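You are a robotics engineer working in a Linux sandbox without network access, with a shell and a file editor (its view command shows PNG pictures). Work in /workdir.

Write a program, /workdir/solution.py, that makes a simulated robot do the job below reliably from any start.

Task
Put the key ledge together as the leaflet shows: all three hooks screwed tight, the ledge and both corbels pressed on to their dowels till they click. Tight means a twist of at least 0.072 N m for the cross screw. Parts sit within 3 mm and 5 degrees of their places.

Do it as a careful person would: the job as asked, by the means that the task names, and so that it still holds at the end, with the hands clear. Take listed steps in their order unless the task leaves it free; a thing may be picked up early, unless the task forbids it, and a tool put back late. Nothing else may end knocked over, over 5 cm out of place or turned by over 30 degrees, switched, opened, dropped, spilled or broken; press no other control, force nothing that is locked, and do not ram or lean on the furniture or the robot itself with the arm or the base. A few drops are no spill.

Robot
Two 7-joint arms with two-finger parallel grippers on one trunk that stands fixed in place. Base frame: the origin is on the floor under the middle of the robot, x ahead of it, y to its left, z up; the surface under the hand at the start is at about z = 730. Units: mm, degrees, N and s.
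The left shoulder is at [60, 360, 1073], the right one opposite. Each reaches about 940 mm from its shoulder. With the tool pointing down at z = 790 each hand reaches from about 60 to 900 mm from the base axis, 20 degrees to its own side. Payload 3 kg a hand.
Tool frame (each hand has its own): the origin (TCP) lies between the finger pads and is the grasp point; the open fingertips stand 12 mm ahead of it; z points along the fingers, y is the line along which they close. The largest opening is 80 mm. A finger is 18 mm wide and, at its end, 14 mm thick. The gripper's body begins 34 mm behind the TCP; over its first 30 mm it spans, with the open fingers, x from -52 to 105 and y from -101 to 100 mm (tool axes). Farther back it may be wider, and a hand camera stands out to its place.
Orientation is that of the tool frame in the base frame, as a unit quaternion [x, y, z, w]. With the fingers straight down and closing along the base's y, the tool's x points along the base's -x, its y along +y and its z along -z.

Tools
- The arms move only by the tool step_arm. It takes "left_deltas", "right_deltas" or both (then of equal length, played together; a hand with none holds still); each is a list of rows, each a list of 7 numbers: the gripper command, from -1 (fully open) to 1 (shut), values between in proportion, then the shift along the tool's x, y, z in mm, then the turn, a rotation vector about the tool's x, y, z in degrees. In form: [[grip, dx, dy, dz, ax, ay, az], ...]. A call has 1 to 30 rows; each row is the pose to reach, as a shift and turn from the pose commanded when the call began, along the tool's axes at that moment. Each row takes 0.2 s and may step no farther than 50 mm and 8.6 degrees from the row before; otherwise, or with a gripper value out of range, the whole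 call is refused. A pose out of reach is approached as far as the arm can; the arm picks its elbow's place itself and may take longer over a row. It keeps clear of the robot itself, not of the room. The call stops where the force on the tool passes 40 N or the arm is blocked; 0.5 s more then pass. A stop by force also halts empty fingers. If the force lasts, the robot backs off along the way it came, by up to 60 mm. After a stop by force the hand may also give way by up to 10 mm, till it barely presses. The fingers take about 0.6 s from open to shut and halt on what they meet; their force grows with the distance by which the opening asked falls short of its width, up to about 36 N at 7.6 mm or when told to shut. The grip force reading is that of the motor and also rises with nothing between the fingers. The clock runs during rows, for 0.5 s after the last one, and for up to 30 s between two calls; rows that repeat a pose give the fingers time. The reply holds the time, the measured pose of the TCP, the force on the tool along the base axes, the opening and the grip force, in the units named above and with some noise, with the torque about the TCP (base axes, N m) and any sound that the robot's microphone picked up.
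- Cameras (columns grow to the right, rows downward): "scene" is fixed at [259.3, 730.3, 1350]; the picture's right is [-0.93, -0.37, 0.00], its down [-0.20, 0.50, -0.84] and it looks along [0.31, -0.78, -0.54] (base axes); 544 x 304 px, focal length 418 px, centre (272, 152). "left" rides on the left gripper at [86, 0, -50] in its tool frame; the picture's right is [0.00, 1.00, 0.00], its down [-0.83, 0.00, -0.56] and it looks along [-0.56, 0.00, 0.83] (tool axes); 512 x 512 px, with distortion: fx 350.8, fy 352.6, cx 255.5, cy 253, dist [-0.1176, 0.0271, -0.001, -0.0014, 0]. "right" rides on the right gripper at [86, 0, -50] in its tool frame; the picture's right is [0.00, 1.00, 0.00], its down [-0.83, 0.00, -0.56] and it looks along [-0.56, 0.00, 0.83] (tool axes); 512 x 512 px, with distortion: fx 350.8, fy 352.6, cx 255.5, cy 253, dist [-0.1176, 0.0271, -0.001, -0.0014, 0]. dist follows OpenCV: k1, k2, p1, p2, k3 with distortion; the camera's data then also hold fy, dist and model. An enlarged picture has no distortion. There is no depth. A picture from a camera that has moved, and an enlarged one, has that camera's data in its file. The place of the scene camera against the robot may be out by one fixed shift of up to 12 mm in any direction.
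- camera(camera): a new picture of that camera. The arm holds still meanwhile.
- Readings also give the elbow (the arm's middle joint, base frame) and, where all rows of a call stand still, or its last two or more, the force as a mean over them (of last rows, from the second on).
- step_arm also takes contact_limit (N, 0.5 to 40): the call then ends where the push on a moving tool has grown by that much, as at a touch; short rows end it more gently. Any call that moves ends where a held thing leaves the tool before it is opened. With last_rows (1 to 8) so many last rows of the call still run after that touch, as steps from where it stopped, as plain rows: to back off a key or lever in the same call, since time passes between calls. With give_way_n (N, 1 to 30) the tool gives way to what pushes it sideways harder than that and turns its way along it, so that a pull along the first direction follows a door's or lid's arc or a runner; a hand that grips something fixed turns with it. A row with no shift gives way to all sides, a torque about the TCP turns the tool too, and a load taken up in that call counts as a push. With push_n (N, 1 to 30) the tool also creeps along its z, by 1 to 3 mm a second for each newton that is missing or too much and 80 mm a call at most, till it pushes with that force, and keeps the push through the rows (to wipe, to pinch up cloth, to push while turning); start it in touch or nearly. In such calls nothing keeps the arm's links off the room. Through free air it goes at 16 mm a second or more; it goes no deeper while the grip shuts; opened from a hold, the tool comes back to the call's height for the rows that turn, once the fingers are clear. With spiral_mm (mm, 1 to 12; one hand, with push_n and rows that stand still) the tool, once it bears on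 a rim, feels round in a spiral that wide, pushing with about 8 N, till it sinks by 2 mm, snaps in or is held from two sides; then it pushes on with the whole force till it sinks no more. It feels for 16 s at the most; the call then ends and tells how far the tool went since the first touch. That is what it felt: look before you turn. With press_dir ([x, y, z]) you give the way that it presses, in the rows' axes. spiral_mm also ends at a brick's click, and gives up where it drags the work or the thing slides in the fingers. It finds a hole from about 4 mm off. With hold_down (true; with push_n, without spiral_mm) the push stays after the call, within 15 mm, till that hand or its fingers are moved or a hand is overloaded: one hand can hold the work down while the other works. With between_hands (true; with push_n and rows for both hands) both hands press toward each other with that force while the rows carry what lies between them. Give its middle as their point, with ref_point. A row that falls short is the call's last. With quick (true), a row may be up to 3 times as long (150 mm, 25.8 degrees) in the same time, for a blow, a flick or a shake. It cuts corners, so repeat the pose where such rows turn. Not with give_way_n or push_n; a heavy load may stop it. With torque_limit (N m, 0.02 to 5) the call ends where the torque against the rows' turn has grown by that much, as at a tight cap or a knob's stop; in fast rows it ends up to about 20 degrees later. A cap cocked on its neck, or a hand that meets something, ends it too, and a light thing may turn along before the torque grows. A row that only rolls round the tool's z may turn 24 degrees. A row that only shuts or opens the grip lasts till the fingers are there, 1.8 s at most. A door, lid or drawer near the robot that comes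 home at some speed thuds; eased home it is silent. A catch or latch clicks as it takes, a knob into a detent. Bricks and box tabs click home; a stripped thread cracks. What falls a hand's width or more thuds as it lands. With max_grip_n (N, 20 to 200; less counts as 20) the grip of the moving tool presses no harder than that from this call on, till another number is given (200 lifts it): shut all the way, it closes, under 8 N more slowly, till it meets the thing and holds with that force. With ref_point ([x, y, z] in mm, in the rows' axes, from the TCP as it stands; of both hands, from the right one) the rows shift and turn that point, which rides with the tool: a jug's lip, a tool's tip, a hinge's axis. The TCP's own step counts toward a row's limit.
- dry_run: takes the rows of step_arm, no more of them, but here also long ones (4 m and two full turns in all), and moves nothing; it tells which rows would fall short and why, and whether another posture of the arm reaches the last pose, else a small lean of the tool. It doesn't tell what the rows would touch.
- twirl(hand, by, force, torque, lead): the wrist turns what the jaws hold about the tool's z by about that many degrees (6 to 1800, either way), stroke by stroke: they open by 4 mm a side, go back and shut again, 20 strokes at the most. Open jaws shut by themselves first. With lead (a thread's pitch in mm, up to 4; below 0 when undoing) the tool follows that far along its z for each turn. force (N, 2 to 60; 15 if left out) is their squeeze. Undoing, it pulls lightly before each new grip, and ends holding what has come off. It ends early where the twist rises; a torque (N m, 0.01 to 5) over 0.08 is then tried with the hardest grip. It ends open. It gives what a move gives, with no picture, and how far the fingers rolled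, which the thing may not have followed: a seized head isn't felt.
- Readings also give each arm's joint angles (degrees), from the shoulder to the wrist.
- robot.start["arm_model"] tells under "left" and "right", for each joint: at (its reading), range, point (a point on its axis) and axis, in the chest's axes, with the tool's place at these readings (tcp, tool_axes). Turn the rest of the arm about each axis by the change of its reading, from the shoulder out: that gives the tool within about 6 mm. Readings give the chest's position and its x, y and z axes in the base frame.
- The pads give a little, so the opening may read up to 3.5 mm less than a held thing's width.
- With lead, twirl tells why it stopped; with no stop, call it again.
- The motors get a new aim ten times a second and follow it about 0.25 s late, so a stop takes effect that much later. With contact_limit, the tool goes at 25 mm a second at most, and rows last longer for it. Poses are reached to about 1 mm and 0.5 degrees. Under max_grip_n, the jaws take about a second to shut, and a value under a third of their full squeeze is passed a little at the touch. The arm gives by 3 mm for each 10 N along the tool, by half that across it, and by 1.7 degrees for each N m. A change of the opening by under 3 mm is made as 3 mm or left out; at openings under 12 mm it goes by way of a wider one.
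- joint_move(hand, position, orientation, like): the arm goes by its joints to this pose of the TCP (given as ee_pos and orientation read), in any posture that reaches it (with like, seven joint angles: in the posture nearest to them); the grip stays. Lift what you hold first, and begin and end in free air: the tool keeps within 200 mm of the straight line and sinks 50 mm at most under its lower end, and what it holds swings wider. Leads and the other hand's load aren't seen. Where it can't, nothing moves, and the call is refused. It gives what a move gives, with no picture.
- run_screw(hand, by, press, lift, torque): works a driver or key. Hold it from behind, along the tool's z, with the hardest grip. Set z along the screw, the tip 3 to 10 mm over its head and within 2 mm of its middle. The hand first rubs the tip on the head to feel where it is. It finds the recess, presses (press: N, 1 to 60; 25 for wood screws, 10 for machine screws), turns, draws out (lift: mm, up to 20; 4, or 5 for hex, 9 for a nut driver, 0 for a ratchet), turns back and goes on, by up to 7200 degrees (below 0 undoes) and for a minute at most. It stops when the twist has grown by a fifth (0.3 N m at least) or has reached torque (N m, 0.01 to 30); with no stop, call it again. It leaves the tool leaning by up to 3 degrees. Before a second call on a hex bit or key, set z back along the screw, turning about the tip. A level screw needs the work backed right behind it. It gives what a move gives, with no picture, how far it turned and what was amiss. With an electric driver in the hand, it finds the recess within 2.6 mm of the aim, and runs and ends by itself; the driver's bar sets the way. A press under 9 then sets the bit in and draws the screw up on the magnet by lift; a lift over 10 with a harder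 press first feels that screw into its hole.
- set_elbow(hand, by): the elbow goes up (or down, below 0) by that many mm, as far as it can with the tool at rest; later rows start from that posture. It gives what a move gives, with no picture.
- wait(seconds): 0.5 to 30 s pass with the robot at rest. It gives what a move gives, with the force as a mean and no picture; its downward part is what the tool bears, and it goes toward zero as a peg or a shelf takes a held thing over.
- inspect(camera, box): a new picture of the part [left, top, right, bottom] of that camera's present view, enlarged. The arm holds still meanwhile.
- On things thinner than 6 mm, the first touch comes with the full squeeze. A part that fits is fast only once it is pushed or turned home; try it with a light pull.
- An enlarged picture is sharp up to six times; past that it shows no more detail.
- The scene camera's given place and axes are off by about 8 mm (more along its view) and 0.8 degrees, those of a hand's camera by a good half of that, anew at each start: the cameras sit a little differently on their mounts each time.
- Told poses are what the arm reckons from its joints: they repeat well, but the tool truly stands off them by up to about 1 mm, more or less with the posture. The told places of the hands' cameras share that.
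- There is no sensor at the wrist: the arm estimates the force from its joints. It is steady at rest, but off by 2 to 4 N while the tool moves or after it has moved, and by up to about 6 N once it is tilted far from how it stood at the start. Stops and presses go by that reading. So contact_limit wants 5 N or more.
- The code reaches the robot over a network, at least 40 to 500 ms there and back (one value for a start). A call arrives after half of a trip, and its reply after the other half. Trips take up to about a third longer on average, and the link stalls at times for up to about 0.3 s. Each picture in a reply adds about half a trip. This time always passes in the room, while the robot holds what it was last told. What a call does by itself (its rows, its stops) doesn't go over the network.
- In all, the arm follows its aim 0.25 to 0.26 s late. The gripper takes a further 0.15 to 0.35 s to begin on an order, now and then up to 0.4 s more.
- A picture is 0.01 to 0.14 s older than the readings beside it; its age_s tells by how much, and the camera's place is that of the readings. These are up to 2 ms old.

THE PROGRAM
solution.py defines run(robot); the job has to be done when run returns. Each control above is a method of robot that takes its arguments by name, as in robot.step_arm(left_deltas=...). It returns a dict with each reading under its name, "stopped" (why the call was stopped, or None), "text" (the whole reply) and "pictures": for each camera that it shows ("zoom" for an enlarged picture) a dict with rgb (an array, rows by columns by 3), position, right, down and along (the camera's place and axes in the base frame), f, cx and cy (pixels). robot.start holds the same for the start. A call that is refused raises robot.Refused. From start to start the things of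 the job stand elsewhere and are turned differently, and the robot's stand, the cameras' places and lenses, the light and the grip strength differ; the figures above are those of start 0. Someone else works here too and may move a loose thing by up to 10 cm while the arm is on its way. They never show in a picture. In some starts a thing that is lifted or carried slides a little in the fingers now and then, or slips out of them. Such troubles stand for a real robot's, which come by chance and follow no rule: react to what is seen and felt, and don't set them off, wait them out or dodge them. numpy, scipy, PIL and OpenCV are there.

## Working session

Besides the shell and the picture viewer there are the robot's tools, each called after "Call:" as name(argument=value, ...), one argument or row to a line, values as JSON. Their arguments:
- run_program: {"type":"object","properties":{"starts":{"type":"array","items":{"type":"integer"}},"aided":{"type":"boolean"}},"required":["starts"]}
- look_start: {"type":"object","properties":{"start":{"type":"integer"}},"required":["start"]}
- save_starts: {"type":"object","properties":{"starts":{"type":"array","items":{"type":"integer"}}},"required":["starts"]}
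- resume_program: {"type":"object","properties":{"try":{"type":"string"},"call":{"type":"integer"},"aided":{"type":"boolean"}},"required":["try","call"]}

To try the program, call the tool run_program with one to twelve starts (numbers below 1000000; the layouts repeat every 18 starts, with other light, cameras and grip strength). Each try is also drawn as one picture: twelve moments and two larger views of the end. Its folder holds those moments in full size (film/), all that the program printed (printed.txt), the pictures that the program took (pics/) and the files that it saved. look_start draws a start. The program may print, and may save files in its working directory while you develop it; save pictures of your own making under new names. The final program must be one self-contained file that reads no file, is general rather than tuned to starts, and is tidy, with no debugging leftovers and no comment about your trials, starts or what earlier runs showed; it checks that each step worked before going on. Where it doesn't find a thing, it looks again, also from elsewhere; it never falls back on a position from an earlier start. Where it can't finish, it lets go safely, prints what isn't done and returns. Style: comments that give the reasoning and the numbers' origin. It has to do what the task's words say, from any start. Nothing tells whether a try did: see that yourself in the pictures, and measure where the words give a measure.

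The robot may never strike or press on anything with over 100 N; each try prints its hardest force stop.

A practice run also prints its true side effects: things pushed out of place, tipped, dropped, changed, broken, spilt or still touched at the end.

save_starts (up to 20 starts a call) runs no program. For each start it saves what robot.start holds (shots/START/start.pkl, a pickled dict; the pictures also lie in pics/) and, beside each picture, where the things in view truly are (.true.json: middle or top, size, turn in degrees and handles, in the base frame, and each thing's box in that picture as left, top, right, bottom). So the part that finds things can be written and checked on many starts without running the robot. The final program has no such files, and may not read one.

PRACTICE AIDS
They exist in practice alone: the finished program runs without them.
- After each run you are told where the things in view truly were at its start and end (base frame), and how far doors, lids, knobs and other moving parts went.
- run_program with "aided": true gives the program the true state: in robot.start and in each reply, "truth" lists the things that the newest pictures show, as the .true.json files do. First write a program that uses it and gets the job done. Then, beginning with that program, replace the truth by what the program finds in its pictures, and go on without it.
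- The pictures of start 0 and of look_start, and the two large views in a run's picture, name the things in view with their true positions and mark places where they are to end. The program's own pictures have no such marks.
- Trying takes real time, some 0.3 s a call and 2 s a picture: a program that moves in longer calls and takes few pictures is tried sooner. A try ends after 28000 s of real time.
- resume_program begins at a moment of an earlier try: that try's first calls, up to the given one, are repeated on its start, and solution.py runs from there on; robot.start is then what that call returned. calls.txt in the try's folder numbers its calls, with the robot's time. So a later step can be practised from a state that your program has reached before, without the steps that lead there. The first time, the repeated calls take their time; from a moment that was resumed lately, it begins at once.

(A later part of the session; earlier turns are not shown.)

```bash
cd /workdir; cat src/f_find.py src/g_plan.py
```

```text
# -------------------------------------------------------------------- finding

class EdgeMap:
    """For eight directions, how surely such an edge lies within slack (mm, near a point) of
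    each pixel of a view. The lines of known solids are left out."""

    def __init__(self, view, point, slack, known=()):
        self.view = view
        self.shrink = min(1.0, 3 / (slack * view.scale(point)))
        tones = cv2.resize(view.tones, None, fx=self.shrink, fy=self.shrink, interpolation=cv2.INTER_AREA)
        self.size = np.array(tones.shape[1::-1])
        gx, gy = cv2.Sobel(tones, -1, 1, 0) / 8, cv2.Sobel(tones, -1, 0, 1) / 8
        xx, xy, yy = (gx * gx).sum(axis=2), (gx * gy).sum(axis=2), (gy * gy).sum(axis=2)
        sure = np.clip((np.sqrt(xx + yy) - EDGE_FLOOR) / (1.5 * EDGE_FLOOR), 0, 1)
        twice = np.arctan2(2 * xy, xx - yy)
        for shape, pose in known:
            points, tangents = view.visible(shape, pose)
            ends = np.stack([apply(pose, points + k * shape.spacing * tangents) for k in (-0.5, 0.5)], axis=1)
            cv2.polylines(sure, list(np.rint(view.project(ends) * self.shrink).astype(np.int32)), False, 0, 4)
        reach = disc(max(1, round(0.6 * slack * view.scale(point) * self.shrink)))
        self.layers = np.array([cv2.GaussianBlur(cv2.dilate(
            sure * np.maximum(np.cos(twice - k * np.pi / 4), 0), reach), (0, 0), 1) for k in range(8)])
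        self.layers[:, [0, -1]] = self.layers[:, :, [0, -1]] = 0.5  # what lies outside tells nothing

    def rate(self, shape, pose, shifts, others=()):
        """For the shape at pose plus each shift: mm of its lines that meet an edge, less those that don't."""
        middle = shifts[len(shifts) // 2]
        pose, shifts = shifted(pose, middle), shifts - middle
        points, tangents = self.view.visible(shape, pose, others)
        stride = 1 + len(points) // 80
        points, tangents = apply(pose, points[::stride]), tangents[::stride] @ pose[:3, :3].T
        at = self.view.project(points)
        layer = np.rint(heading(self.view.project(points + tangents) - at) / 22.5 + 4).astype(int) % 8
        if np.abs(shifts).max() > 30:
            at = self.view.project(points + shifts[:, None])
        else:  # a short shift moves all of the shape alike in the picture
            centre = apply(pose, shape.middle)
            at = at + (self.view.project(centre + shifts) - self.view.project(centre))[:, None]
        return (2 * self.look_up(self.layers, at, layer) - 1).sum(axis=1) * stride * shape.spacing

    def look_up(self, layers, pixels, layer):
        cells = ((pixels + 0.5) * self.shrink).astype(int)
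        return layers[layer, np.clip(cells[..., 1], 0, self.size[1] - 1), np.clip(cells[..., 0], 0, self.size[0] - 1)]


def grid(reach, step, axes=(X, Y)):
    steps = np.arange(-(reach // step), reach // step + 1) * step
    return np.array(list(product(steps, repeat=len(axes)))) @ np.array(axes)


def search(views, shape, poses, shifts, slack, others=()):
    """Of the poses, each with all shifts, the one whose lines lie best on the views' edges."""
    maps = [EdgeMap(view, poses[0][:3, 3], slack) for view in views]
    rates = np.array([sum(m.rate(shape, pose, shifts, m.view.fingers + list(others)) for m in maps) for pose in poses])
    i, j = np.unravel_index(rates.argmax(), rates.shape)
    return shifted(poses[i], shifts[j])


def find_board(views, table):
    """The back board, which lies about the middle of the blue mat; None if it isn't seen."""
    ground = np.stack(np.broadcast_arrays(*np.mgrid[300:1150:4, -750:750:4], table + MAT_HEIGHT), axis=-1)
    blueness = np.zeros(ground.shape[:2])
    for view in views:
        pixels = view.project(ground)
        red, _, blue = view.sample(cv2.blur(view.rgb, (3, 3)), pixels).astype(float).transpose(2, 0, 1)
        blueness = np.maximum(blueness, view.inside(pixels) * blue / (red + 3))
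    # How blue the mat looks depends on the light: take the limit that gives it its true size.
    boxes = []
    for limit in (1.0, 1.1, 1.25, 1.5):
        mask = cv2.morphologyEx((blueness > limit).astype(np.uint8), cv2.MORPH_OPEN, disc(2))
        count, labels, stats, _ = cv2.connectedComponentsWithStats(cv2.morphologyEx(mask, cv2.MORPH_CLOSE, disc(4)))
        if count > 1:
            cells = ground[labels == 1 + stats[1:, cv2.CC_STAT_AREA].argmax()]
            middle, size, yaw = cv2.minAreaRect(cells[:, :2].astype(np.float32))
            boxes.append((np.abs(np.sort(size) - MAT_SIZE).sum(), middle, yaw + 90 * (size[0] > size[1])))
    if not boxes or min(boxes)[0] > 150:
        return None
    _, middle, yaw = min(boxes)
    poses = [frame([*middle, table + MAT_HEIGHT], rot(Z, yaw + flip + turn))
             for flip in (0, 180) for turn in range(-6, 7, 2)]
    board = search(views, BOARD, poses, grid(60, 5), 7)
    shares = [refine([view], BOARD, board, [6, 6, 1, 0.5, 0.5, 1], [10, 8, 6, 4, 3, 2, 1.5])[1] for view in views]
    return board if max(shares) > 0.6 else None


def covered(view, solids):
    """The pixels that show these solids or lie just beside them."""
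    mask = np.zeros(view.rgb.shape[:2], np.uint8)
    for shape, pose in solids:
        outlines = [shape.skin] if len(shape.pieces) == 1 else shape.pieces
        for local in (apply(inv(view.pose) @ pose, outline) for outline in outlines):
            local = local[local[:, 2] > 0.7 * np.hypot(local[:, 0], local[:, 1])]
            if len(local) > 2:
                cv2.fillConvexPoly(mask, cv2.convexHull(view.pixels(local).astype(np.int32)), 1)
    return cv2.dilate(mask, disc(6))


def ledge_votes(view, board, solids):
    """Per pixel: for the ledge where it has the back board's tint, against it where it hasn't; neither on the solids."""
    red, _, blue = cv2.blur(view.rgb, (3, 3)).astype(np.float32).transpose(2, 0, 1)
    tint = np.log((blue + 3) / (red + 3))
    on_board = view.project(apply(board, grid(190, 10) * (0.25, 1, 0) + BOARD_TOP * Z))
    on_board = on_board[view.inside(on_board)]
    if len(on_board) < 50:
        return 0 * tint
    pale = np.abs(tint - np.median(view.sample(tint, on_board[None]))) < 0.2
    return np.where(pale, np.float32(1), np.float32(-3)) * (1 - covered(view, view.fingers + solids))


def find_ledge(views, board, solids):
    """The ledge somewhere between its chocks and its seat, standing, leaning or lying. Its long edges are easily
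    mistaken for the many that run beside them, so it is first placed by what it hides of the mat and the table."""
    votes = [ledge_votes(view, board, solids[1:]) for view in views]
    points = LEDGE.skin[::len(LEDGE.skin) // 120]

    def best(pose, shifts):
        spots = apply(pose, points) + shifts[:, None]
        rates = sum(cv2.remap(vote, view.project(spots).astype(np.float32), None, cv2.INTER_NEAREST).sum(axis=1)
                    for view, vote in zip(views, votes))
        return rates.max(), shifted(pose, shifts[rates.argmax()])

    def fitted(pose, reaches):
        return refine(views, LEDGE, pose, [4, 3, 3, 1, 6, 1], reaches, solids, pose @ frame(LEDGE.middle))

    def rate(match):
        sunk = BOARD.distance(apply(inv(board) @ match.pose, points)).min() < -4.5  # more than a dowel's radius
        return max(best(match.pose, np.zeros((1, 3)))[0], 1) * match.share ** 3 * (0.3 if sunk else 1)

    across = np.vstack([grid(120, 4, [board[:3, 0]]) + height * Z for height in (0, 7, 14, 21, 28)])
    matches = []
    for roll in (0, -20, 20, -45, 45, -70, 70, -90, 90):
        poses = [board @ frame(70 * X, rot(Z, turn) @ rot(Y, roll)) @ frame(-LEDGE.middle) for turn in range(-24, 25, 2)]
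        _, pose = max((best(shifted(pose, Z * (board[2, 3] - apply(pose, LEDGE.corners)[:, 2].min())), across)
                       for pose in poses), key=lambda pair: pair[0])
        matches.append(max((fitted(shifted(pose, shift), (6, 5, 4, 3, 2)) for shift in grid(12, 6, [board[:3, 0]])), key=rate))
        DEBUG('  roll', roll, best(matches[-1].pose, np.zeros((1, 3)))[0], apply(matches[-1].pose, LEDGE.middle), matches[-1].pose[2, :3], matches[-1].share, matches[-1].length)
    # Only its ends tell where it lies along its length.
    slid = [max((fitted(match.pose @ frame(along * Y), (3,)) for along in range(-72, 73, 4)), key=worth)
            for match in sorted(matches, key=rate)[-3:]]
    return max((fitted(match.pose, (4, 3, 2, 1.5, 1.5)) for match in slid), key=rate)


def guesses(kind, rests, spot, ground):
    """Ways in which a part may rest with its middle over a spot: flat, or tipped down a step in the ground."""
    around = grid(30, 3)
    heights = ground.height(spot + around)
    slope = np.linalg.lstsq(around[:, :2], heights - heights.mean(), rcond=None)[0]
    tips = [np.eye(3)]
    if np.linalg.norm(slope) > 0.05:
        tips.append(rot(np.cross(Z, np.r_[-slope, 0]), 16))
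    for rest in rests:
        standing = kind.turned and abs(rest[2]) == 1
        yaws = np.arange(0, 360, min(20, 750 / kind.shape.size))
        for yaw, tip in [(0, tips[0])] if standing else product(yaws, tips):
            R = tip @ resting(rest, yaw)
            yield frame(spot - R @ kind.shape.middle, R)


def identify(maps, kind, rests, spot, ground, others):
    """The best fit of a kind of part somewhere about a spot."""
    shape, views = kind.shape, [m.view for m in maps]
    reach = min(0.5 * shape.size, 12 + 0.3 * shape.size)
    shifts, rated = grid(reach, max(2, reach / 8)), []
    for pose in guesses(kind, rests, spot, ground):
        feet = apply(pose, np.vstack([shape.corners[::1 + len(shape.corners) // 80], shape.skin[::11]]))
        feet = feet[np.argsort(feet[:, 2])[:60]]
        settled = shifts - np.outer(ground.room(feet + shifts[:, None]), Z)
        rates = sum(m.rate(shape, pose, settled) for m in maps)
        rated.append((rates.max(), shifted(pose, settled[rates.argmax()])))
    rated.sort(key=lambda pair: -pair[0])
    sharp = max(0.5, 1.6 / max(view.scale(spot) for view in views))
    return max((refine(views, shape, pose, [3, 3, 1.5, 4, 4, 4], np.geomspace(min(4, reach / 4), sharp, 6), others)
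                for _, pose in rated[:6 if kind.turned else 3]), key=worth)


def worth(match):
    """Of fits that match equally well, the one that explains more is the better."""
    return (match.share - 0.45) * match.length


def convincing(kind, match):
    return match.share > 0.62 and worth(match) > (25 if kind is SCREWS else 150)


def classify(maps, kinds, spot, ground, solids):
    """The kind of part that best explains the edges about a spot, and its fit."""
    probes = spot + grid(20, 10) - 8 * Z
    others = [(shape, pose) for shape, pose in solids
              if any(shape.hides(apply(inv(pose), m.view.eye), apply(inv(pose), probes)).any() for m in maps)]
    offers = []
    for rests in (slice(1), slice(1, None)):  # most parts stand upright
        for kind in kinds:
            chosen = kind.rests[rests] if kind is not SCREWS else kind.rests * (not rests.start)
            if chosen:
                offers.append((kind, identify(maps, kind, chosen, spot, ground, others)))
        kind, match = max(offers, key=lambda offer: worth(offer[1]))
        if convincing(kind, match) and match.share > 0.7:
            break
    DEBUG('classify', spot, [f'{k.name} {f.share:.2f} {worth(f):.0f}' for k, f in offers])
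    return kind, match


def find_parts(views, wanted, area, ground, flat, tall, closer):
    """Looks for the wanted kinds of part (a list) on the area (points); yields (kind, pose) pairs.

    A loose part shows as a spot where edges of several directions meet in all views, and which
    none of the known solids explains. Things may lie on the flat ones; the tall ones hide them.
    closer(spot) gives enlarged views of a spot that these don't show well enough."""
    wanted, tall = list(wanted), list(tall)
    area = area * (1, 1, 0) + np.outer(ground.height(area) + 12, Z)
    maps = [EdgeMap(view, view.on_level(view.centre, area[0, 2])[0], 3.5, flat) for view in views]
    crossings = [np.minimum(m.layers[:4], m.layers[4:]).max(axis=0) for m in maps]
    pixels = [view.project(area) for view in views]
    untried, changed = np.ones(len(area), bool), True
    for _ in range(2 * len(wanted) + 5):
        if changed:
            busy, seen = np.zeros((2, len(maps), len(area)), np.float32)
            for k, (m, crossing, at) in enumerate(zip(maps, crossings, pixels)):
                free = 1 - cv2.resize(covered(m.view, m.view.fingers + tall), m.size.tolist())
                seen[k] = m.view.inside(at, 6) * m.look_up(free[None], at, 0)
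                busy[k] = m.look_up(cv2.GaussianBlur(crossing * free, (0, 0), 2)[None], at, 0)
            activity, changed = (busy * seen).sum(axis=0) / (seen.sum(axis=0) + 0.7), False
        n = (activity * untried).argmax()
        if not wanted or activity[n] * untried[n] < 0.15:
            return
        spot, distance = area[n], np.linalg.norm((area - area[n])[:, :2], axis=1)
        untried &= distance > 12
        # The big parts keep the ring round their busiest spot busy as well; a screw doesn't.
        ring = activity[(distance > 14) & (distance < 35)]
        kinds = [kind for kind in dict.fromkeys(wanted) if kind is SCREWS or ring.max() > 0.15]
        if not kinds:
            continue
        best = sorted((m for m, shows in zip(maps, seen) if shows[n]), key=lambda m: -m.view.scale(spot))[:4]
        kind, match = classify(best, kinds, spot, ground, flat + tall)
        if kind is SCREWS or not convincing(kind, match):
            if match.share < 0.42:
                continue
            spot = apply(match.pose, kind.shape.middle)
            close = [EdgeMap(view, spot, 1.5 if kind is SCREWS else 3) for view in closer(spot, kind)]
            kind, match = classify(close or best, [kind], spot, ground, flat + tall)
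        skin = apply(match.pose, kind.shape.skin)
        if convincing(kind, match) and all(shape.distance(apply(inv(pose), skin)).min() > -3 for shape, pose in tall):
            yield kind, match.pose
            wanted.remove(kind)
            tall.append((kind.shape, match.pose))
            untried &= kind.shape.distance(apply(inv(match.pose), area)) > 6
            changed = True


# ------------------------------------------------------------------- planning

SPARE, SNUG = 6, 2.5  # mm between each open finger and the part: as a rule, and where room is short
RELAY_COST = 5        # of setting a part down and taking it anew, in the units of Hand.strain
# Where on the pad (tool x and z) a pinch may lie, and how much less that is liked than its middle.
PAD_SPOTS = ((0, 2, 0), (0, 5, 0.3), (0, 8, 0.8), (-6, 9, 2.5), (6, 9, 2.5))
PALM_POINTS = PALM.skin[(PALM.skin[:, 2] > -110) | (np.arange(len(PALM.skin)) % 4 == 0)]
WRIST_BALL = 62 * unit([p for p in product((-1, 0, 1), repeat=3) if any(p)])

Grasps = namedtuple('Grasps', 'tools widths costs')
Leg = namedtuple('Leg', 'hand grasp width source target last spare', defaults=[SPARE])


@cache
def grasps_of(kind):
    """The tool poses (in the part's frame) from which the hand can pinch a kind of part."""
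    skin = kind.shape.skin[::1 + len(kind.shape.skin) // 500]
    found = []
    for pinch, flip, turn, (aside, depth, cost) in product(
            kind.pinches, (0,) if kind.turned else (0, 180), range(0, 360, 5 if kind.turned else 10), PAD_SPOTS):
        R = swing(Y, np.array(pinch.axis, float)) @ rot(Y, turn) @ rot(Z, flip)
        tool = frame(pinch.point - R @ (aside, 0, depth), R)
        local = apply(inv(tool), skin)
        if (all(shape.distance(local - pose[:3, 3]).min() > 0 for shape, pose in fingers_at(frame(), pinch.width + 2))
                and PALM.distance(local).min() > 3):
            found.append((tool, pinch.width, pinch.cost + cost))
    return Grasps(*map(np.array, zip(*found)))


def finger_points(*gaps):
    return np.vstack([apply(pose, shape.skin) for gap in gaps for shape, pose in fingers_at(frame(), gap)])


def crowding(tools, width, relief, spare=SPARE):
    """How near to other things the hand comes at these poses; infinite where it would touch them."""
    fingers = apply_each(tools, finger_points(width, width + 2 * spare))
    cost = np.where(relief.room(fingers, 1) > 0.5, 0.0, np.inf)
    free = cost == 0
    fingers, palm = fingers[free], apply_each(tools[free], PALM_POINTS)
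    cost[free] = (np.where(relief.room(palm, 4) > 2, 0, np.inf) + np.clip(2 - relief.room(palm, 9) / 6, 0, 2)
                  + 2 * (relief.room(fingers, 4) < 0.5) + np.clip(1 - relief.room(fingers, 1) / 2.5, 0, 1))
    return cost


def twins(kind, pose):
    """The poses in which a part is the same to the hand as in this one."""
    if not kind.turned:
        return [pose]
    standing = abs(pose[2, 2]) > 0.8
    level = spun(pose, Y if standing else np.cross(pose[:3, 2], Z))
    # Rolled by 12 degrees about a lying part, the gripper's body clears things that are 20 mm taller on one side.
    turns = range(0, 360, 15) if standing else np.add.outer((0, 180), (0, -12, 12) if kind is DRIVERS else 0).ravel()
    return [level @ frame(R=rot(Z, turn)) for turn in turns]


class Station:
    """A place of a part, with what each grasp costs each hand there and the best of its poses for that."""

    def __init__(self, kind, poses, hands, relief, fuss=lambda tools: 0):
        grasps = grasps_of(kind)
        self.poses = np.array(poses)
        tools = self.poses[:, None] @ grasps.tools
        costs = np.full((len(hands),) + tools.shape[:2], np.inf)
        down = tools[..., 2, 2] < 0
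        costs[:, down] = [hand.strain(tools[down]) + fuss(tools[down]) for hand in hands]
        for width in set(grasps.widths):
            chosen = (costs.min(axis=0) < np.inf) & (grasps.widths == width)
            costs[:, chosen] += crowding(tools[chosen], width, relief)
        for cost, hand in zip(costs, hands):
            wrists = hand.wrist(tools[cost < np.inf])[0]
            cost[cost < np.inf] += np.where(relief.room(wrists[:, None] + WRIST_BALL, 9) > 10, 0, np.inf)
        self.costs, self.choice = costs.min(axis=1), costs.argmin(axis=1)

    def pose(self, h, g):
        return self.poses[self.choice[h, g]]


def alike(kind, a, b):
    turn = angle(a[:3, 2], b[:3, 2]) if kind.turned else turn_between(a, b)
    return turn < 20 and np.linalg.norm((a - b)[:3, 3]) < 30


def steady_rests(kind):
    return kind.rests[:{HOOKS: 4, CORBELS: 4, SCREWS: 2}.get(kind, 1)]


def relays(kind, spots, hands, relief, been):
    """Stations at which a part can be set down to take it anew."""
    for spot, rest in product(spots, steady_rests(kind)):
        for yaw in [0] if kind.turned and abs(rest[2]) == 1 else range(0, 360, 30):
            pose = relief.lay(kind.shape, spot, resting(rest, yaw))
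            if not any(alike(kind, pose, other) for other in been):
                # Where the fingers meet the ground first, a broad part may drop the last 3 mm.
                yield Station(kind, twins(kind, pose if kind.turned else shifted(pose, 3 * Z)), hands, relief)


def legs(kind, start, goal, hands, stops):
    """First legs of the ways from start to goal, the best first. stops() gives the
    relays, which are worked out only if there is no easy direct way."""
    grasps = grasps_of(kind)
    stations, onward = [goal], goal.costs[None]
    if (start.costs + grasps.costs + goal.costs).min() > RELAY_COST + 3:
        stations += stops()
        costs = np.array([station.costs for station in stations])
        rest = np.r_[0, np.full(len(stations) - 1, np.inf)]  # of the way on from each station
        for _ in range(3):
            best = (costs + rest[:, None, None]).min(axis=0)
            rest[1:] = RELAY_COST + (costs[1:] + grasps.costs + best).min(axis=(1, 2))
        onward = costs + rest[:, None, None]
    totals = start.costs + grasps.costs + onward.min(axis=0)
    for h, g in zip(*np.unravel_index(np.argsort(totals, axis=None), totals.shape)):
        if totals[h, g] == np.inf:
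            return
        station = stations[onward[:, h, g].argmin()]
        yield Leg(hands[h], grasps.tools[g], grasps.widths[g], start.pose(h, g), station.pose(h, g), station is goal)


def rough_legs(part, spots, hands, relief):
    """Where no proper grasp is free, the fingers come down close beside the part from any two sides.
    They take it to a free spot and tip it toward a steady rest there. It may turn as they close."""
    kind, skin = part.kind, apply(part.pose, part.shape.skin)
    centre = apply(part.pose, DRIVER_BALANCE * Z if kind is DRIVERS else kind.shape.middle)
    down = max((part.pose[:3, :3] @ unit(rest) for rest in steady_rests(kind)), key=lambda down: -down[2])
    tip = 0 if kind.turned else min(angle(down, -Z), 50)
    targets = np.array([relief.lay(kind.shape, spot, rot(Z, yaw) @ rot(np.cross(down, -Z), tip) @ part.pose[:3, :3])
                        for spot in spots for yaw in range(0, 360, 30)]).reshape(-1, 4, 4)
    offers = []
    for yaw, lean, aside, depth in product(range(0, 360, 15), (0, -20, 20), (0, -5, 5), (0.82, 0.65)):
        tool = frame(centre, upright(yaw, lean)) @ frame(aside * X)
        local = apply(inv(tool), skin)
        local = local[np.abs(local[:, 0]) < 10]  # what comes between the fingers
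        (_, left, top), (_, right, bottom) = local.min(axis=0), local.max(axis=0)
        tool = tool @ frame((0, (left + right) / 2, top + min(depth * (bottom - top), 22) - FINGERTIP))
        width, grasp = right - left, inv(part.pose) @ tool
        cost = crowding(tool[None], width, relief, SNUG)[0] + width / 10 + abs(aside) / 5 - 10 * depth
        for hand in hands if cost < np.inf and width + 2 * SNUG < 78 and len(targets) else ():
            ends = hand.strain(targets @ grasp)
            offers.append((cost + hand.strain(tool) + ends.min(), Leg(hand, grasp, width, part.pose, targets[ends.argmin()], False, SNUG)))
    yield from (leg for cost, leg in sorted(offers, key=lambda offer: offer[0]) if cost < np.inf)
```

```bash
cd /workdir; cat src/h_work.py src/i_carry.py
```

```text
# ------------------------------------------------------- moving and looking about

# Survey views of a hand: the point looked at (on the mat, y toward the hand's side), yaw, lean, distance.
# The first four cover that side of the table, the last three show the back board from close by.
SURVEY = ((-40, 300, 0, -10, 330), (0, 300, 80, -10, 330), (-110, 120, 60, -5, 320), (-110, 120, -60, -5, 320),
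          (-10, 110, -70, 0, 190), (-10, 110, 70, 0, 190), (-10, 80, 0, 15, 260))
FINE = (3, 2, 1.5, 1, 0.7, 0.5)  # search widths for enlarged pictures


class Scout:
    """Moves the hands about the bench and keeps the knowledge of it up to date."""

    def __init__(self, robot):
        readings = dict(robot.start)
        self.hands = self.left, self.right = [Hand(robot, name, readings) for name in ('left', 'right')]
        self.bench = None

    def other(self, hand):
        return self.right if hand is self.left else self.left

    # ---- moving

    def level_for(self, hand, stops):
        """The height at which the hand, with its load, clears everything on its way through the stops."""
        relief = self.bench.relief(hand.load)
        body = [PALM_POINTS, finger_points(hand.gap)]
        if hand.load:
            body.append(apply(hand.hold, hand.load.shape.skin[::7]))
        poses = np.array([hand.aim] + hand.path(stops, 10, 5))
        points = np.hstack([apply_each(poses, np.vstack(body)), hand.wrist(poses)[0][:, None] + WRIST_BALL])
        # Things may stand where they aren't known to: an empty hand stays above the tallest,
        # a load, which shouldn't have far to fall, above the hooks.
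        floor = self.bench.mat[2, 3] + (45 if hand.load else 75)
        room = np.minimum(relief.room(points, 9) - 10, points[..., 2].min(axis=1) - floor)
        return (poses[:, 2, 3] - room).max()

    def routes(self, hand, goal):
        """Ways up, over and down to the goal that the arm can go, the best first: straight, by way of
        the table's front where the leaflet is in the way, and by way of a pose in which the arm is at ease."""
        straight, front = [goal], [shifted(hand.aim, -130 * X), shifted(goal, -130 * X), goal]
        level = self.level_for(hand, straight)
        hindered = level > max(hand.aim[2, 3], goal[2, 3]) + 90 and self.level_for(hand, front) < level - 30
        for stops in [front] * int(hindered) + [straight, [hand.ease, goal]]:
            height = level if stops is straight else self.level_for(hand, stops)
            route = [shifted(stop, Z * max(height - stop[2, 3], 0)) for stop in [hand.aim] + stops] + [goal]
            if height < 1150 and hand.can_reach(*route):
                yield route

    def travel(self, hand, goal):
        route = next(self.routes(hand, goal), None)
        if route is None and np.linalg.norm((hand.aim - hand.ease)[:3, 3]) > 5:
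            # By its joints the arm goes a wide way, so the hand first rises, and draws in as a stretched arm must.
            DEBUG('UNWIND', hand.name, hand.read('joint angles'), hand.aim[:3, 3], goal[:3, 3])
            high = shifted(hand.aim, Z * max(hand.ease[2, 3] - hand.aim[2, 3], 0) + 40 * unit((hand.ease - hand.aim)[:3, 3]))
            hand.play(hand.path([high], 30))
            if hand.pose[2, 3] > hand.ease[2, 3] - 40:
                hand.unwind(hand.ease)
                route = next(self.routes(hand, goal), None)
        if route is None:
            raise Trouble(f'the {hand.name} hand has no free way')
        hand.move(*route, step=30 if hand.load else ROW_MM, settle=3)

    def park(self, hand):
        """On the hand's own side, out of the other's way and clear of the wall."""
        place = frame((450, max(hand.side * 440, self.bench.mat[1, 3] - 430), 1000), DOWN)
        if np.linalg.norm((hand.aim - place)[:3, 3]) > 30:
            self.travel(hand, place)

    def make_way(self, hand):
        self.park(self.other(hand))

    def back_off(self, hand, height=60):
        hand.move(shifted(hand.aim, height * way_out(hand.aim)), step=20, settle=3)

    def go_and_look(self, hand, target, distance, yaw, lean):
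        """Brings the camera before a point; tells whether it could."""
        self.make_way(hand)
        for tool in hand.viewpoints(target, distance, yaw, lean)[:12]:
            if self.bench.relief(hand.load).room(apply(tool, PALM_POINTS), 9) > 25 and hand.can_reach(tool):
                self.travel(hand, tool)
                return True
        return False

    def free_hand(self, point):
        return min(self.hands, key=lambda hand: np.linalg.norm(point - hand.shoulder) + 400 * bool(hand.load))

    # ---- the first look

    def first_look(self):
        """Finds the back board from high above."""
        for x, y in ((470, 0), (540, -120), (540, 120)):
            for hand in sorted(self.hands, key=lambda hand: -hand.side * y):
                hand.move(frame((x, y + hand.side * 190, 1090), DOWN), settle=3)
            views = [hand.picture() for hand in self.hands]
            board = find_board(views, TABLE)
            if board is not None:
                return board, views
        raise Trouble("the back board isn't in sight")

    def tour(self, hand, stops):
        return [hand.picture() for x, y, yaw, lean, distance in stops
                if self.go_and_look(hand, apply(self.bench.mat, (x, hand.side * y, 15)), distance, yaw, lean)]

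    def calibrate(self, hand, views):
        """Finds how the camera truly sits on the hand, together with the back board's pose: the views
        agree on the board only with the right mount, and the finger pads tie the camera to the TCP."""
        hand.open(24)
        pads = [hand.zoom(apply(hand.pose, box_corners((-9, 9), (-24, 24), (-6, 12))), 2)]
        hand.open(70)
        pads += [hand.zoom(apply(hand.pose, box_corners((-9, 9), (35 * side, 49 * side), (-6, 12))), 4)
                 for side in (1, -1)]
        for close_ups, slack, reaches in (([], [5, 5, 8, 1, 1, 1, 5, 5, 2, 1], [10, 10, 8, 6, 4, 3, 2, 1, 1]),
                                          (pads, [3, 3, 3, 0.5, 0.5, 0.5, 3, 3, 3, 1], [2, 2, 1.5, 1, 0.7, 0.5, 0.3])):
            board = lambda x, start=self.bench.board: shifted(start @ frame(R=rot(Z, x[9])), x[6:9])
            mount = lambda x, start=hand.mount: start @ nudge(x)
            sights = [(view, BOARD, lambda x, tool=view.tool: (board(x), tool @ mount(x)), view.fingers)
                      for view in views]
            sights += [(view, PADS[side], lambda x, at=side * view.gap / 2: (frame(at * Y), mount(x)), ())
                       for view in close_ups for side in (1, -1)]
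            x, tally = fit(sights, slack, reaches)
            self.bench.board, hand.mount = board(x), mount(x)
        shares = tally[:len(views), 0] / np.maximum(tally[:len(views), 1], 1)
        DEBUG('calibrated', hand.name, self.bench.board[:3, 3], hand.mount[:3, 3], shares)
        if len(views) < 5 or np.sort(shares)[1] < 0.55:
            hand.mount = hand.told_mount
            raise Trouble(f"the {hand.name} camera's views of the back board disagree")
        for view in views:
            view.mount = hand.mount

    def survey(self):
        """Finds the mat and everything on it, and calibrates both hand cameras on the way."""
        board, first = self.first_look()
        bench = self.bench = Bench(board, board)
        bench.leaflet = board @ frame((170, 0, -MAT_HEIGHT))
        self.right.arm.wall = board[1, 3] - SIDE_WALL
        views, wide = [], list(first)
        for hand, overview in zip(self.hands[::-1], first[::-1]):
            seen = self.tour(hand, SURVEY)
            self.calibrate(hand, seen)
            overview.mount = hand.mount
            views, wide = views + seen, wide + seen[:4]
        bench.mat = refine(views, MAT, bench.board, [3, 3, 1, 0.01, 0.01, 0.3], [5, 3, 2, 1.5], bench.flat()[1:]).pose
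        mat = bench.mat
        # The ledge and the screwdriver are kept between chocks.
        ledge = refine(views, LEDGE, mat @ frame((120, 0, 0)), [2, 8, 1, 0.1, 1, 0.5], [8, 5, 3, 2, 1.5], bench.flat())
        driver = search(wide[2:6], DRIVER, [mat @ frame((-4, -290, 12), resting(DRIVERS.rests[0], yaw + flip))
                                            for yaw in range(-9, 10, 3) for flip in (0, 180)], grid(30, 3), 3.5)
        driver = refine(wide[2:6], DRIVER, driver, [3, 3, 2, 1, 1, 2], [4, 3, 2, 1.5], bench.flat())
        leaflet = search(wide, LEAFLET, [mat @ frame((185, 0, -MAT_HEIGHT), rot(Z, yaw)) for yaw in range(-6, 7, 2)],
                         grid(20, 4, [X])[:, None].repeat(71, 1).reshape(-1, 3) + np.tile(grid(140, 4, [Y]), (11, 1)),
                         5, [(LEDGE, ledge.pose)])
        bench.leaflet = refine(wide, LEAFLET, leaflet, [4, 4, 0.5, 0.1, 0.1, 1], [6, 4, 3, 2], [(LEDGE, ledge.pose)]).pose
        bench.parts = [Part(kind, match.pose, match.share < 0.5) for kind, match in ((LEDGES, ledge), (DRIVERS, driver))]
        bench.parts += [Part(kind) for kind in [HOOKS] * 3 + [SCREWS] * 3 + [CORBELS] * 2]
        self.seek(views)

    # ---- finding things again

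    def close_ups(self, spot, kind):
        hand = self.free_hand(spot)
        around = spot + box_corners(*[(-8 - kind.shape.size / 2, 8 + kind.shape.size / 2)] * 3)
        return [hand.zoom(around, 2) for yaw in (-50, 50)
                if self.go_and_look(hand, spot, 170 + kind.shape.size / 2, yaw, 10)]

    def seek(self, views, near=None):
        """Looks for the lost parts in the views: near a point, or else about the mat and then all over the table."""
        bench = self.bench
        ledge = bench.parts[0]
        if ledge.lost and views:
            match = find_ledge(views, bench.board, bench.solids())
            DEBUG('ledge', apply(match.pose, LEDGE.middle), match.pose[2, :3], heading(match.pose[:, 1]), match.share, match.length)
            if match.share > 0.68:
                ledge.pose, ledge.lost = match.pose, False
        table = np.mgrid[-360:260:3, -470:480:3, 0:1].reshape(3, -1).T
        by_mat = np.all(np.abs(table[:, :2]) < np.divide(MAT_SIZE, 2) + 75, axis=1)
        table = apply(bench.mat, table)
        for area in (table[by_mat], table) if near is None else [table[np.linalg.norm((table - near)[:, :2], axis=1) < 220]]:
            wanted = [part.kind for part in bench.parts[1:] if part.lost]
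            if not (wanted and views and len(area)):
                return
            # A screw may lie on the plate of a mounted hook, so only its curl hides things.
            hooks = [part for part in bench.parts if part.kind is HOOKS and part.seat is not None]
            flat = bench.flat() + [(HOOK, bench.place_of(hook)) for hook in hooks]
            tall = (bench.tall(*hooks, *(hand.load for hand in self.hands)) + [(LEAFLET, bench.leaflet)]
                    + [(CURL, bench.place_of(hook)) for hook in hooks])
            for kind, pose in find_parts(views, wanted, area, bench.ground(), flat, tall, self.close_ups):
                part = next(part for part in bench.parts if part.lost and part.kind is kind)
                part.pose, part.lost = pose, False
                DEBUG('found', kind.name, apply(pose, kind.shape.middle), pose[2, :3])

    def review(self, views, near=None):
        """Holds what is known against new views: what isn't where it was counts as lost, and is looked for."""
        bench = self.bench
        self.locate_board(views)
        for part in bench.parts:
            if not part.lost and part.seat is None and all(hand.load is not part for hand in self.hands):
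                match = refine(views, part.shape, part.pose, [1.5] * 6, [2, 1.5, 1], bench.solids(part))
                DEBUG('review', part.kind.name, part.pose[:3, 3], match.share, match.length)
                part.lost = match.share < 0.45 and match.length > 3 * part.shape.size
        self.seek(views, near)

    def look_round(self, part):
        """Looks from three sides at the place where a part was last; at both its ends if it is the ledge."""
        middle = np.r_[apply(part.pose, part.shape.middle)[:2], self.bench.mat[2, 3] + 15]
        points = [middle]
        if part.kind is LEDGES and part.seat is None:
            points, part.lost = [middle + end * part.pose[:3, 1] for end in (-150, 150)], True
        self.review([hand.picture() for point in points for hand in [self.free_hand(point)]
                     for yaw, lean in ((-65, -5), (0, -15), (65, -5)) if self.go_and_look(hand, point, 290, yaw, lean)], middle)

    def look_everywhere(self, turn):
        """The survey's wide views, with more toward the table's front, from other sides with each turn."""
        stops = [(x, y, yaw + 25 * (turn % 3 - 1), lean, distance) for x, y, yaw, lean, distance in
                 SURVEY[:4] + ((-220, 300, -45, -15, 330), (-220, 100, 45, -15, 330), (40, 90, 0, -15, 300))]
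        self.review([view for hand in self.hands if not hand.load for view in self.tour(hand, stops)])

    def locate_board(self, views, near=None):
        """Fits the back board anew, best about the point near: it lies loose, and the arm's error differs from place to place."""
        bench = self.bench
        others = bench.tall(*(hand.load for hand in self.hands)) + [
            (hand.load.shape, hand.pose @ hand.hold) for hand in self.hands if hand.load]
        about = None if near is None else frame(near)
        match = refine(views, BOARD, bench.board, [2, 2, 1, 0.1, 0.1, 0.4], FINE[:-1], others, about)
        if match.length > 300 and match.share < 0.55:
            poses = [bench.board @ frame(R=rot(Z, yaw)) for yaw in np.arange(-30, 31, 2)]
            board = search(views, BOARD, poses, grid(110, 5), 7, others)
            match = refine(views, BOARD, board, [5, 5, 1, 0.1, 0.1, 2], (8, 6, 4) + FINE[:-1], others)
            if match.share < 0.55:
                raise Trouble("the back board isn't where it was")
        DEBUG('board', match.pose[:3, 3] - bench.board[:3, 3], heading(match.pose[:, 0]), match.share, match.length)
        bench.board = match.pose

    def sight(self, hand, part, pose, slack):
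        """The fit of a part that is expected at a pose, in a new enlarged picture."""
        view = hand.zoom(apply(pose, part.shape.corners), 12)
        others = self.bench.solids(part, hand.load)
        match = refine([view], part.shape, pose, slack, FINE, others)
        if match.share < 0.75:
            turns = [frame(pose[:3, 3], rot(Z, yaw) @ pose[:3, :3]) for yaw in np.arange(-3, 4) * 250 / part.shape.size]
            found = search([view], part.shape, turns, grid(10, 1), 1.5, others)
            match = max(match, refine([view], part.shape, found, slack, FINE, others), key=worth)
        DEBUG('sight', part.kind.name, match.pose[:3, 3] - pose[:3, 3], turn_vector(match.pose @ inv(pose)), match.share, view=view, show=[(part.shape, match.pose)])
        return match


# ------------------------------------------------------------------- carrying

def way_out(tool):
    """Up, as far as the pads allow: a part slides from between them without touching."""
    return unit(Z - tool[2, 1] * tool[:3, 1])


def squared(hold, grasp):
    """Closing pads centre a part and turn its pinched faces flat to them."""
    pinch = hold @ grasp
    return frame(pinch[:3, 3] * (1, 0, 1), swing(pinch[:3, 1], Y) @ pinch[:3, :3]) @ inv(grasp)


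class Porter(Scout):
    """Picks parts up and sets them down."""

    def __init__(self, robot):
        super().__init__(robot)
        self.leg = None   # the last one begun
        self.failed = []  # legs that ended in trouble

    def station(self, part, pose, **options):
        return Station(part.kind, twins(part.kind, pose), self.hands, self.bench.relief(part), **options)

    def next_leg(self, part, goal, been):
        """The best first leg of a part's way to a station that the arm can really do; not back to where it has been."""
        relief = self.bench.relief(part)
        poses = twins(part.kind, part.pose)
        if part.kind is LEDGES:
            # Between its chocks the ledge can tip toward the robot by 10 degrees, which brings the wrist 40 mm nearer.
            back = unit(np.cross(Z, part.pose[:3, 1]) * np.sign(part.pose[1, 1]))
            foot = frame(part.pose[:3, 3] + 8 * back)
            poses += [foot @ frame(R=rot(np.cross(Z, back), tip)) @ inv(foot) @ part.pose for tip in (5, 10)]
        start = Station(part.kind, poses, self.hands, relief, lambda tools: 8 * np.abs(tools[:, 2, 1]))
        spots = self.bench.free_spots(part)
        stops = lambda: list(relays(part.kind, spots, self.hands, relief, been))
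        return self.reachable(part, legs(part.kind, start, goal, self.hands, stops), rough_legs(part, spots, self.hands, relief))

    def is_like_failed(self, leg):
        tool = leg.source @ leg.grasp
        return any(other.hand is leg.hand and turn_between(tool, other.source @ other.grasp) < 15
                   and np.linalg.norm((tool - other.source @ other.grasp)[:3, 3]) < 40 for other in self.failed)

    def reachable(self, part, *offers):
        """The first of the legs on offer that isn't like a failed one and that its arm can do."""
        for offer in offers:
            for leg in islice(filterfalse(self.is_like_failed, islice(offer, 600)), 60):
                source, target = leg.source @ leg.grasp, leg.target @ leg.grasp
                if leg.hand.can_reach(shifted(source, 70 * Z), source, shifted(source, 70 * Z), shifted(target, 70 * Z), target):
                    DEBUG('leg', leg.hand.name, leg.last, leg.spare, leg.width, lean_of(source), lean_of(target), leg.grasp[:3, 3])
                    self.make_way(leg.hand)
                    return leg
                DEBUG('unreachable', leg.hand.name)
        self.failed, part.lost = [], part.seat is None  # a new look may show that it lies otherwise
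        raise Trouble(f'no grasp is free for the {part.kind.name}')

    def grip(self, part, leg):
        """Takes hold of a part as planned. Gives False if it lies too differently for that plan."""
        hand, before = leg.hand, part.pose
        tool = leg.source @ leg.grasp
        hand.open()
        self.travel(hand, shifted(tool, max(45, 0.4 * part.shape.size) * way_out(tool) - 20 * tool[:3, 2]))
        match = self.sight(hand, part, before, [4, 4, 0.7, 1, 1, 4] if self.is_level(part) else [4, 4, 1.5, 3, 3, 4])
        if match.share < 0.55:
            part.lost = True
            raise Trouble(f"the {part.kind.name} isn't where it was")
        part.pose = spun(match.pose, before[:3, 1]) if part.kind.turned else match.pose
        if self.is_level(part):
            part.pose = self.levelled(part)
        change = part.pose @ inv(before)
        if np.linalg.norm((change @ tool - tool)[:3, 3]) > 4 or turn_between(part.pose, before) > 6:
            return False
        tool = change @ tool
        tipped = angle(leg.source[:3, 2], before[:3, 2]) > 1
        hand.open(leg.width + 2 * leg.spare + 24 * tipped)
        hand.move(shifted(tool, 30 * way_out(tool)), step=25)
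        hand.trim(shifted(tool, 30 * way_out(tool)), 0.6, 2)
        if hand.touch(-30 * way_out(tool), 8, 4) and hand.pose[2, 3] - tool[2, 3] > 2:
            raise Trouble(f'the fingers met something beside the {part.kind.name}')
        gap = hand.shut()
        width = leg.width if leg.spare == SPARE else max(gap, 6)
        hand.load, hand.leg = part, leg._replace(source=change @ leg.source, width=width)
        hand.hold = squared(inv(hand.pose) @ hand.leg.source, leg.grasp)
        DEBUG('gripped', hand.name, hand.gap, leg.width, hand.pose[:3, 3] - tool[:3, 3], 'lean', lean_of(tool), hand.read('force'))
        if not hand.holding:
            raise Trouble(f"the fingers didn't get the {part.kind.name}")
        return True

    def levelled(self, part):
        """The part's pose, tipped to the nearest of its rests."""
        down = max((part.pose[:3, :3] @ unit(rest) for rest in part.kind.rests), key=lambda down: -down[2])
        if part.kind.turned and abs(part.pose[2, 2]) < 0.8:
            return part.pose
        middle = frame(apply(part.pose, part.shape.middle))
        return middle @ frame(R=swing(down, -Z)) @ inv(middle) @ part.pose

    def is_level(self, part):
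        return turn_between(part.pose, self.levelled(part)) < 4

    def fetch(self, part, goal):
        """Gets a part into a hand from which it can go to a station, setting it down on the way if need be."""
        been = []
        for _ in range(7):
            been.append(part.pose)
            leg = self.leg = self.next_leg(part, goal, been)
            if self.grip(part, leg):
                self.back_off(leg.hand, 25)
                if leg.last:
                    return leg.hand
                self.put(leg.hand, leg.target, measure=leg.spare == SPARE)
                if leg.spare != SPARE:
                    self.look_round(part)
        raise Trouble(f"the {part.kind.name} couldn't be turned as needed")

    def measure_load(self, hand):
        """A load may have slid or turned between the pads."""
        part = hand.load
        if not hand.holding:
            raise Trouble(f'the {part.kind.name} is no longer in the hand')
        view = hand.zoom(apply(hand.pose @ hand.hold, part.shape.corners), 12)
        fitted = lambda start: refine([view], part.shape, start, [2, 0.3, 2, 0.5, 3, 0.5], FINE + (0.4,), about=view.tool)
        match = fitted(view.tool @ hand.hold)
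        if match.share < 0.93:
            # The lines that lie along the pads fit even after a slide, so a fair share proves little.
            poses = [view.tool @ frame(R=rot(Y, turn)) @ hand.hold for turn in np.arange(-7, 8) * min(5, 350 / part.shape.size)]
            slid = fitted(search([view], part.shape, poses, grid(14, 1, view.tool[:3, [0, 2]].T), 1.5))
            if slid.share > match.share + 0.08 and slid.length > 0.7 * match.length:
                match = slid
        hold = inv(view.tool) @ match.pose
        DEBUG('load', part.kind.name, (hold @ inv(hand.hold))[:3, 3], turn_vector(hold @ inv(hand.hold)), match.share, hand.gap, view=view, show=[(part.shape, match.pose)])
        if match.share < (0.5 if part.kind in (LEDGES, DRIVERS) else 0.68):
            raise Trouble(f"the {part.kind.name} doesn't sit in the hand as it should")
        # The camera looks along the ledge and sees neither end, so it tells only a large slide.
        if part.kind is not LEDGES or turn_between(hold, hand.hold) > 3 or abs((hold @ inv(hand.hold))[2, 3]) > 3:
            hand.hold = spun(hold, hand.hold[:3, 1]) if part.kind.turned else hold

    def release(self, hand, height=60):
        part = hand.load
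        part.pose = hand.pose @ hand.hold
        hand.open(hand.leg.width + 2 * SPARE)
        hand.load = None
        self.back_off(hand, height)

    def put(self, hand, target, measure=True):
        """Sets the load down on the table, by touch."""
        part = hand.load
        self.travel(hand, shifted(target @ inv(hand.hold), 28 * Z))
        if measure:
            self.measure_load(hand)
            hand.move(shifted(target @ inv(hand.hold), 28 * Z))
        if not hand.touch(-21 * Z, 7, 3):
            hand.touch(-14 * Z, 5, 0.7)
        DEBUG('put', part.kind.name, (hand.pose @ hand.hold - target)[:3, 3], hand.read('force'))
        self.release(hand)
        part.pose = self.bench.ground().settle(part.shape, self.levelled(part))

    def set_down(self, hand, wished):
        """Puts the load down as wished. If this hand can't do that, it goes to a free spot, or else straight down."""
        part, relief = hand.load, self.bench.relief(hand.load)
        elsewhere = (relief.lay(part.shape, spot, rot(Z, yaw) @ wished[:3, :3])
                     for spot in self.bench.free_spots(part) for yaw in range(0, 360, 30))
        for places in ([wished], elsewhere):
            poses = np.array([twin for place in places for twin in twins(part.kind, place)]).reshape(-1, 4, 4)
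            tools = poses @ inv(hand.hold)
            costs = hand.strain(tools) + np.minimum(crowding(tools, hand.leg.width, relief), 10)
            for n in np.argsort(costs)[:6]:
                if costs[n] < np.inf and hand.can_reach(shifted(tools[n], 70 * Z), tools[n]):
                    return self.put(hand, poses[n], measure=part.kind is DRIVERS)
        return self.put(hand, relief.settle(part.shape, hand.pose @ hand.hold), measure=False)
```

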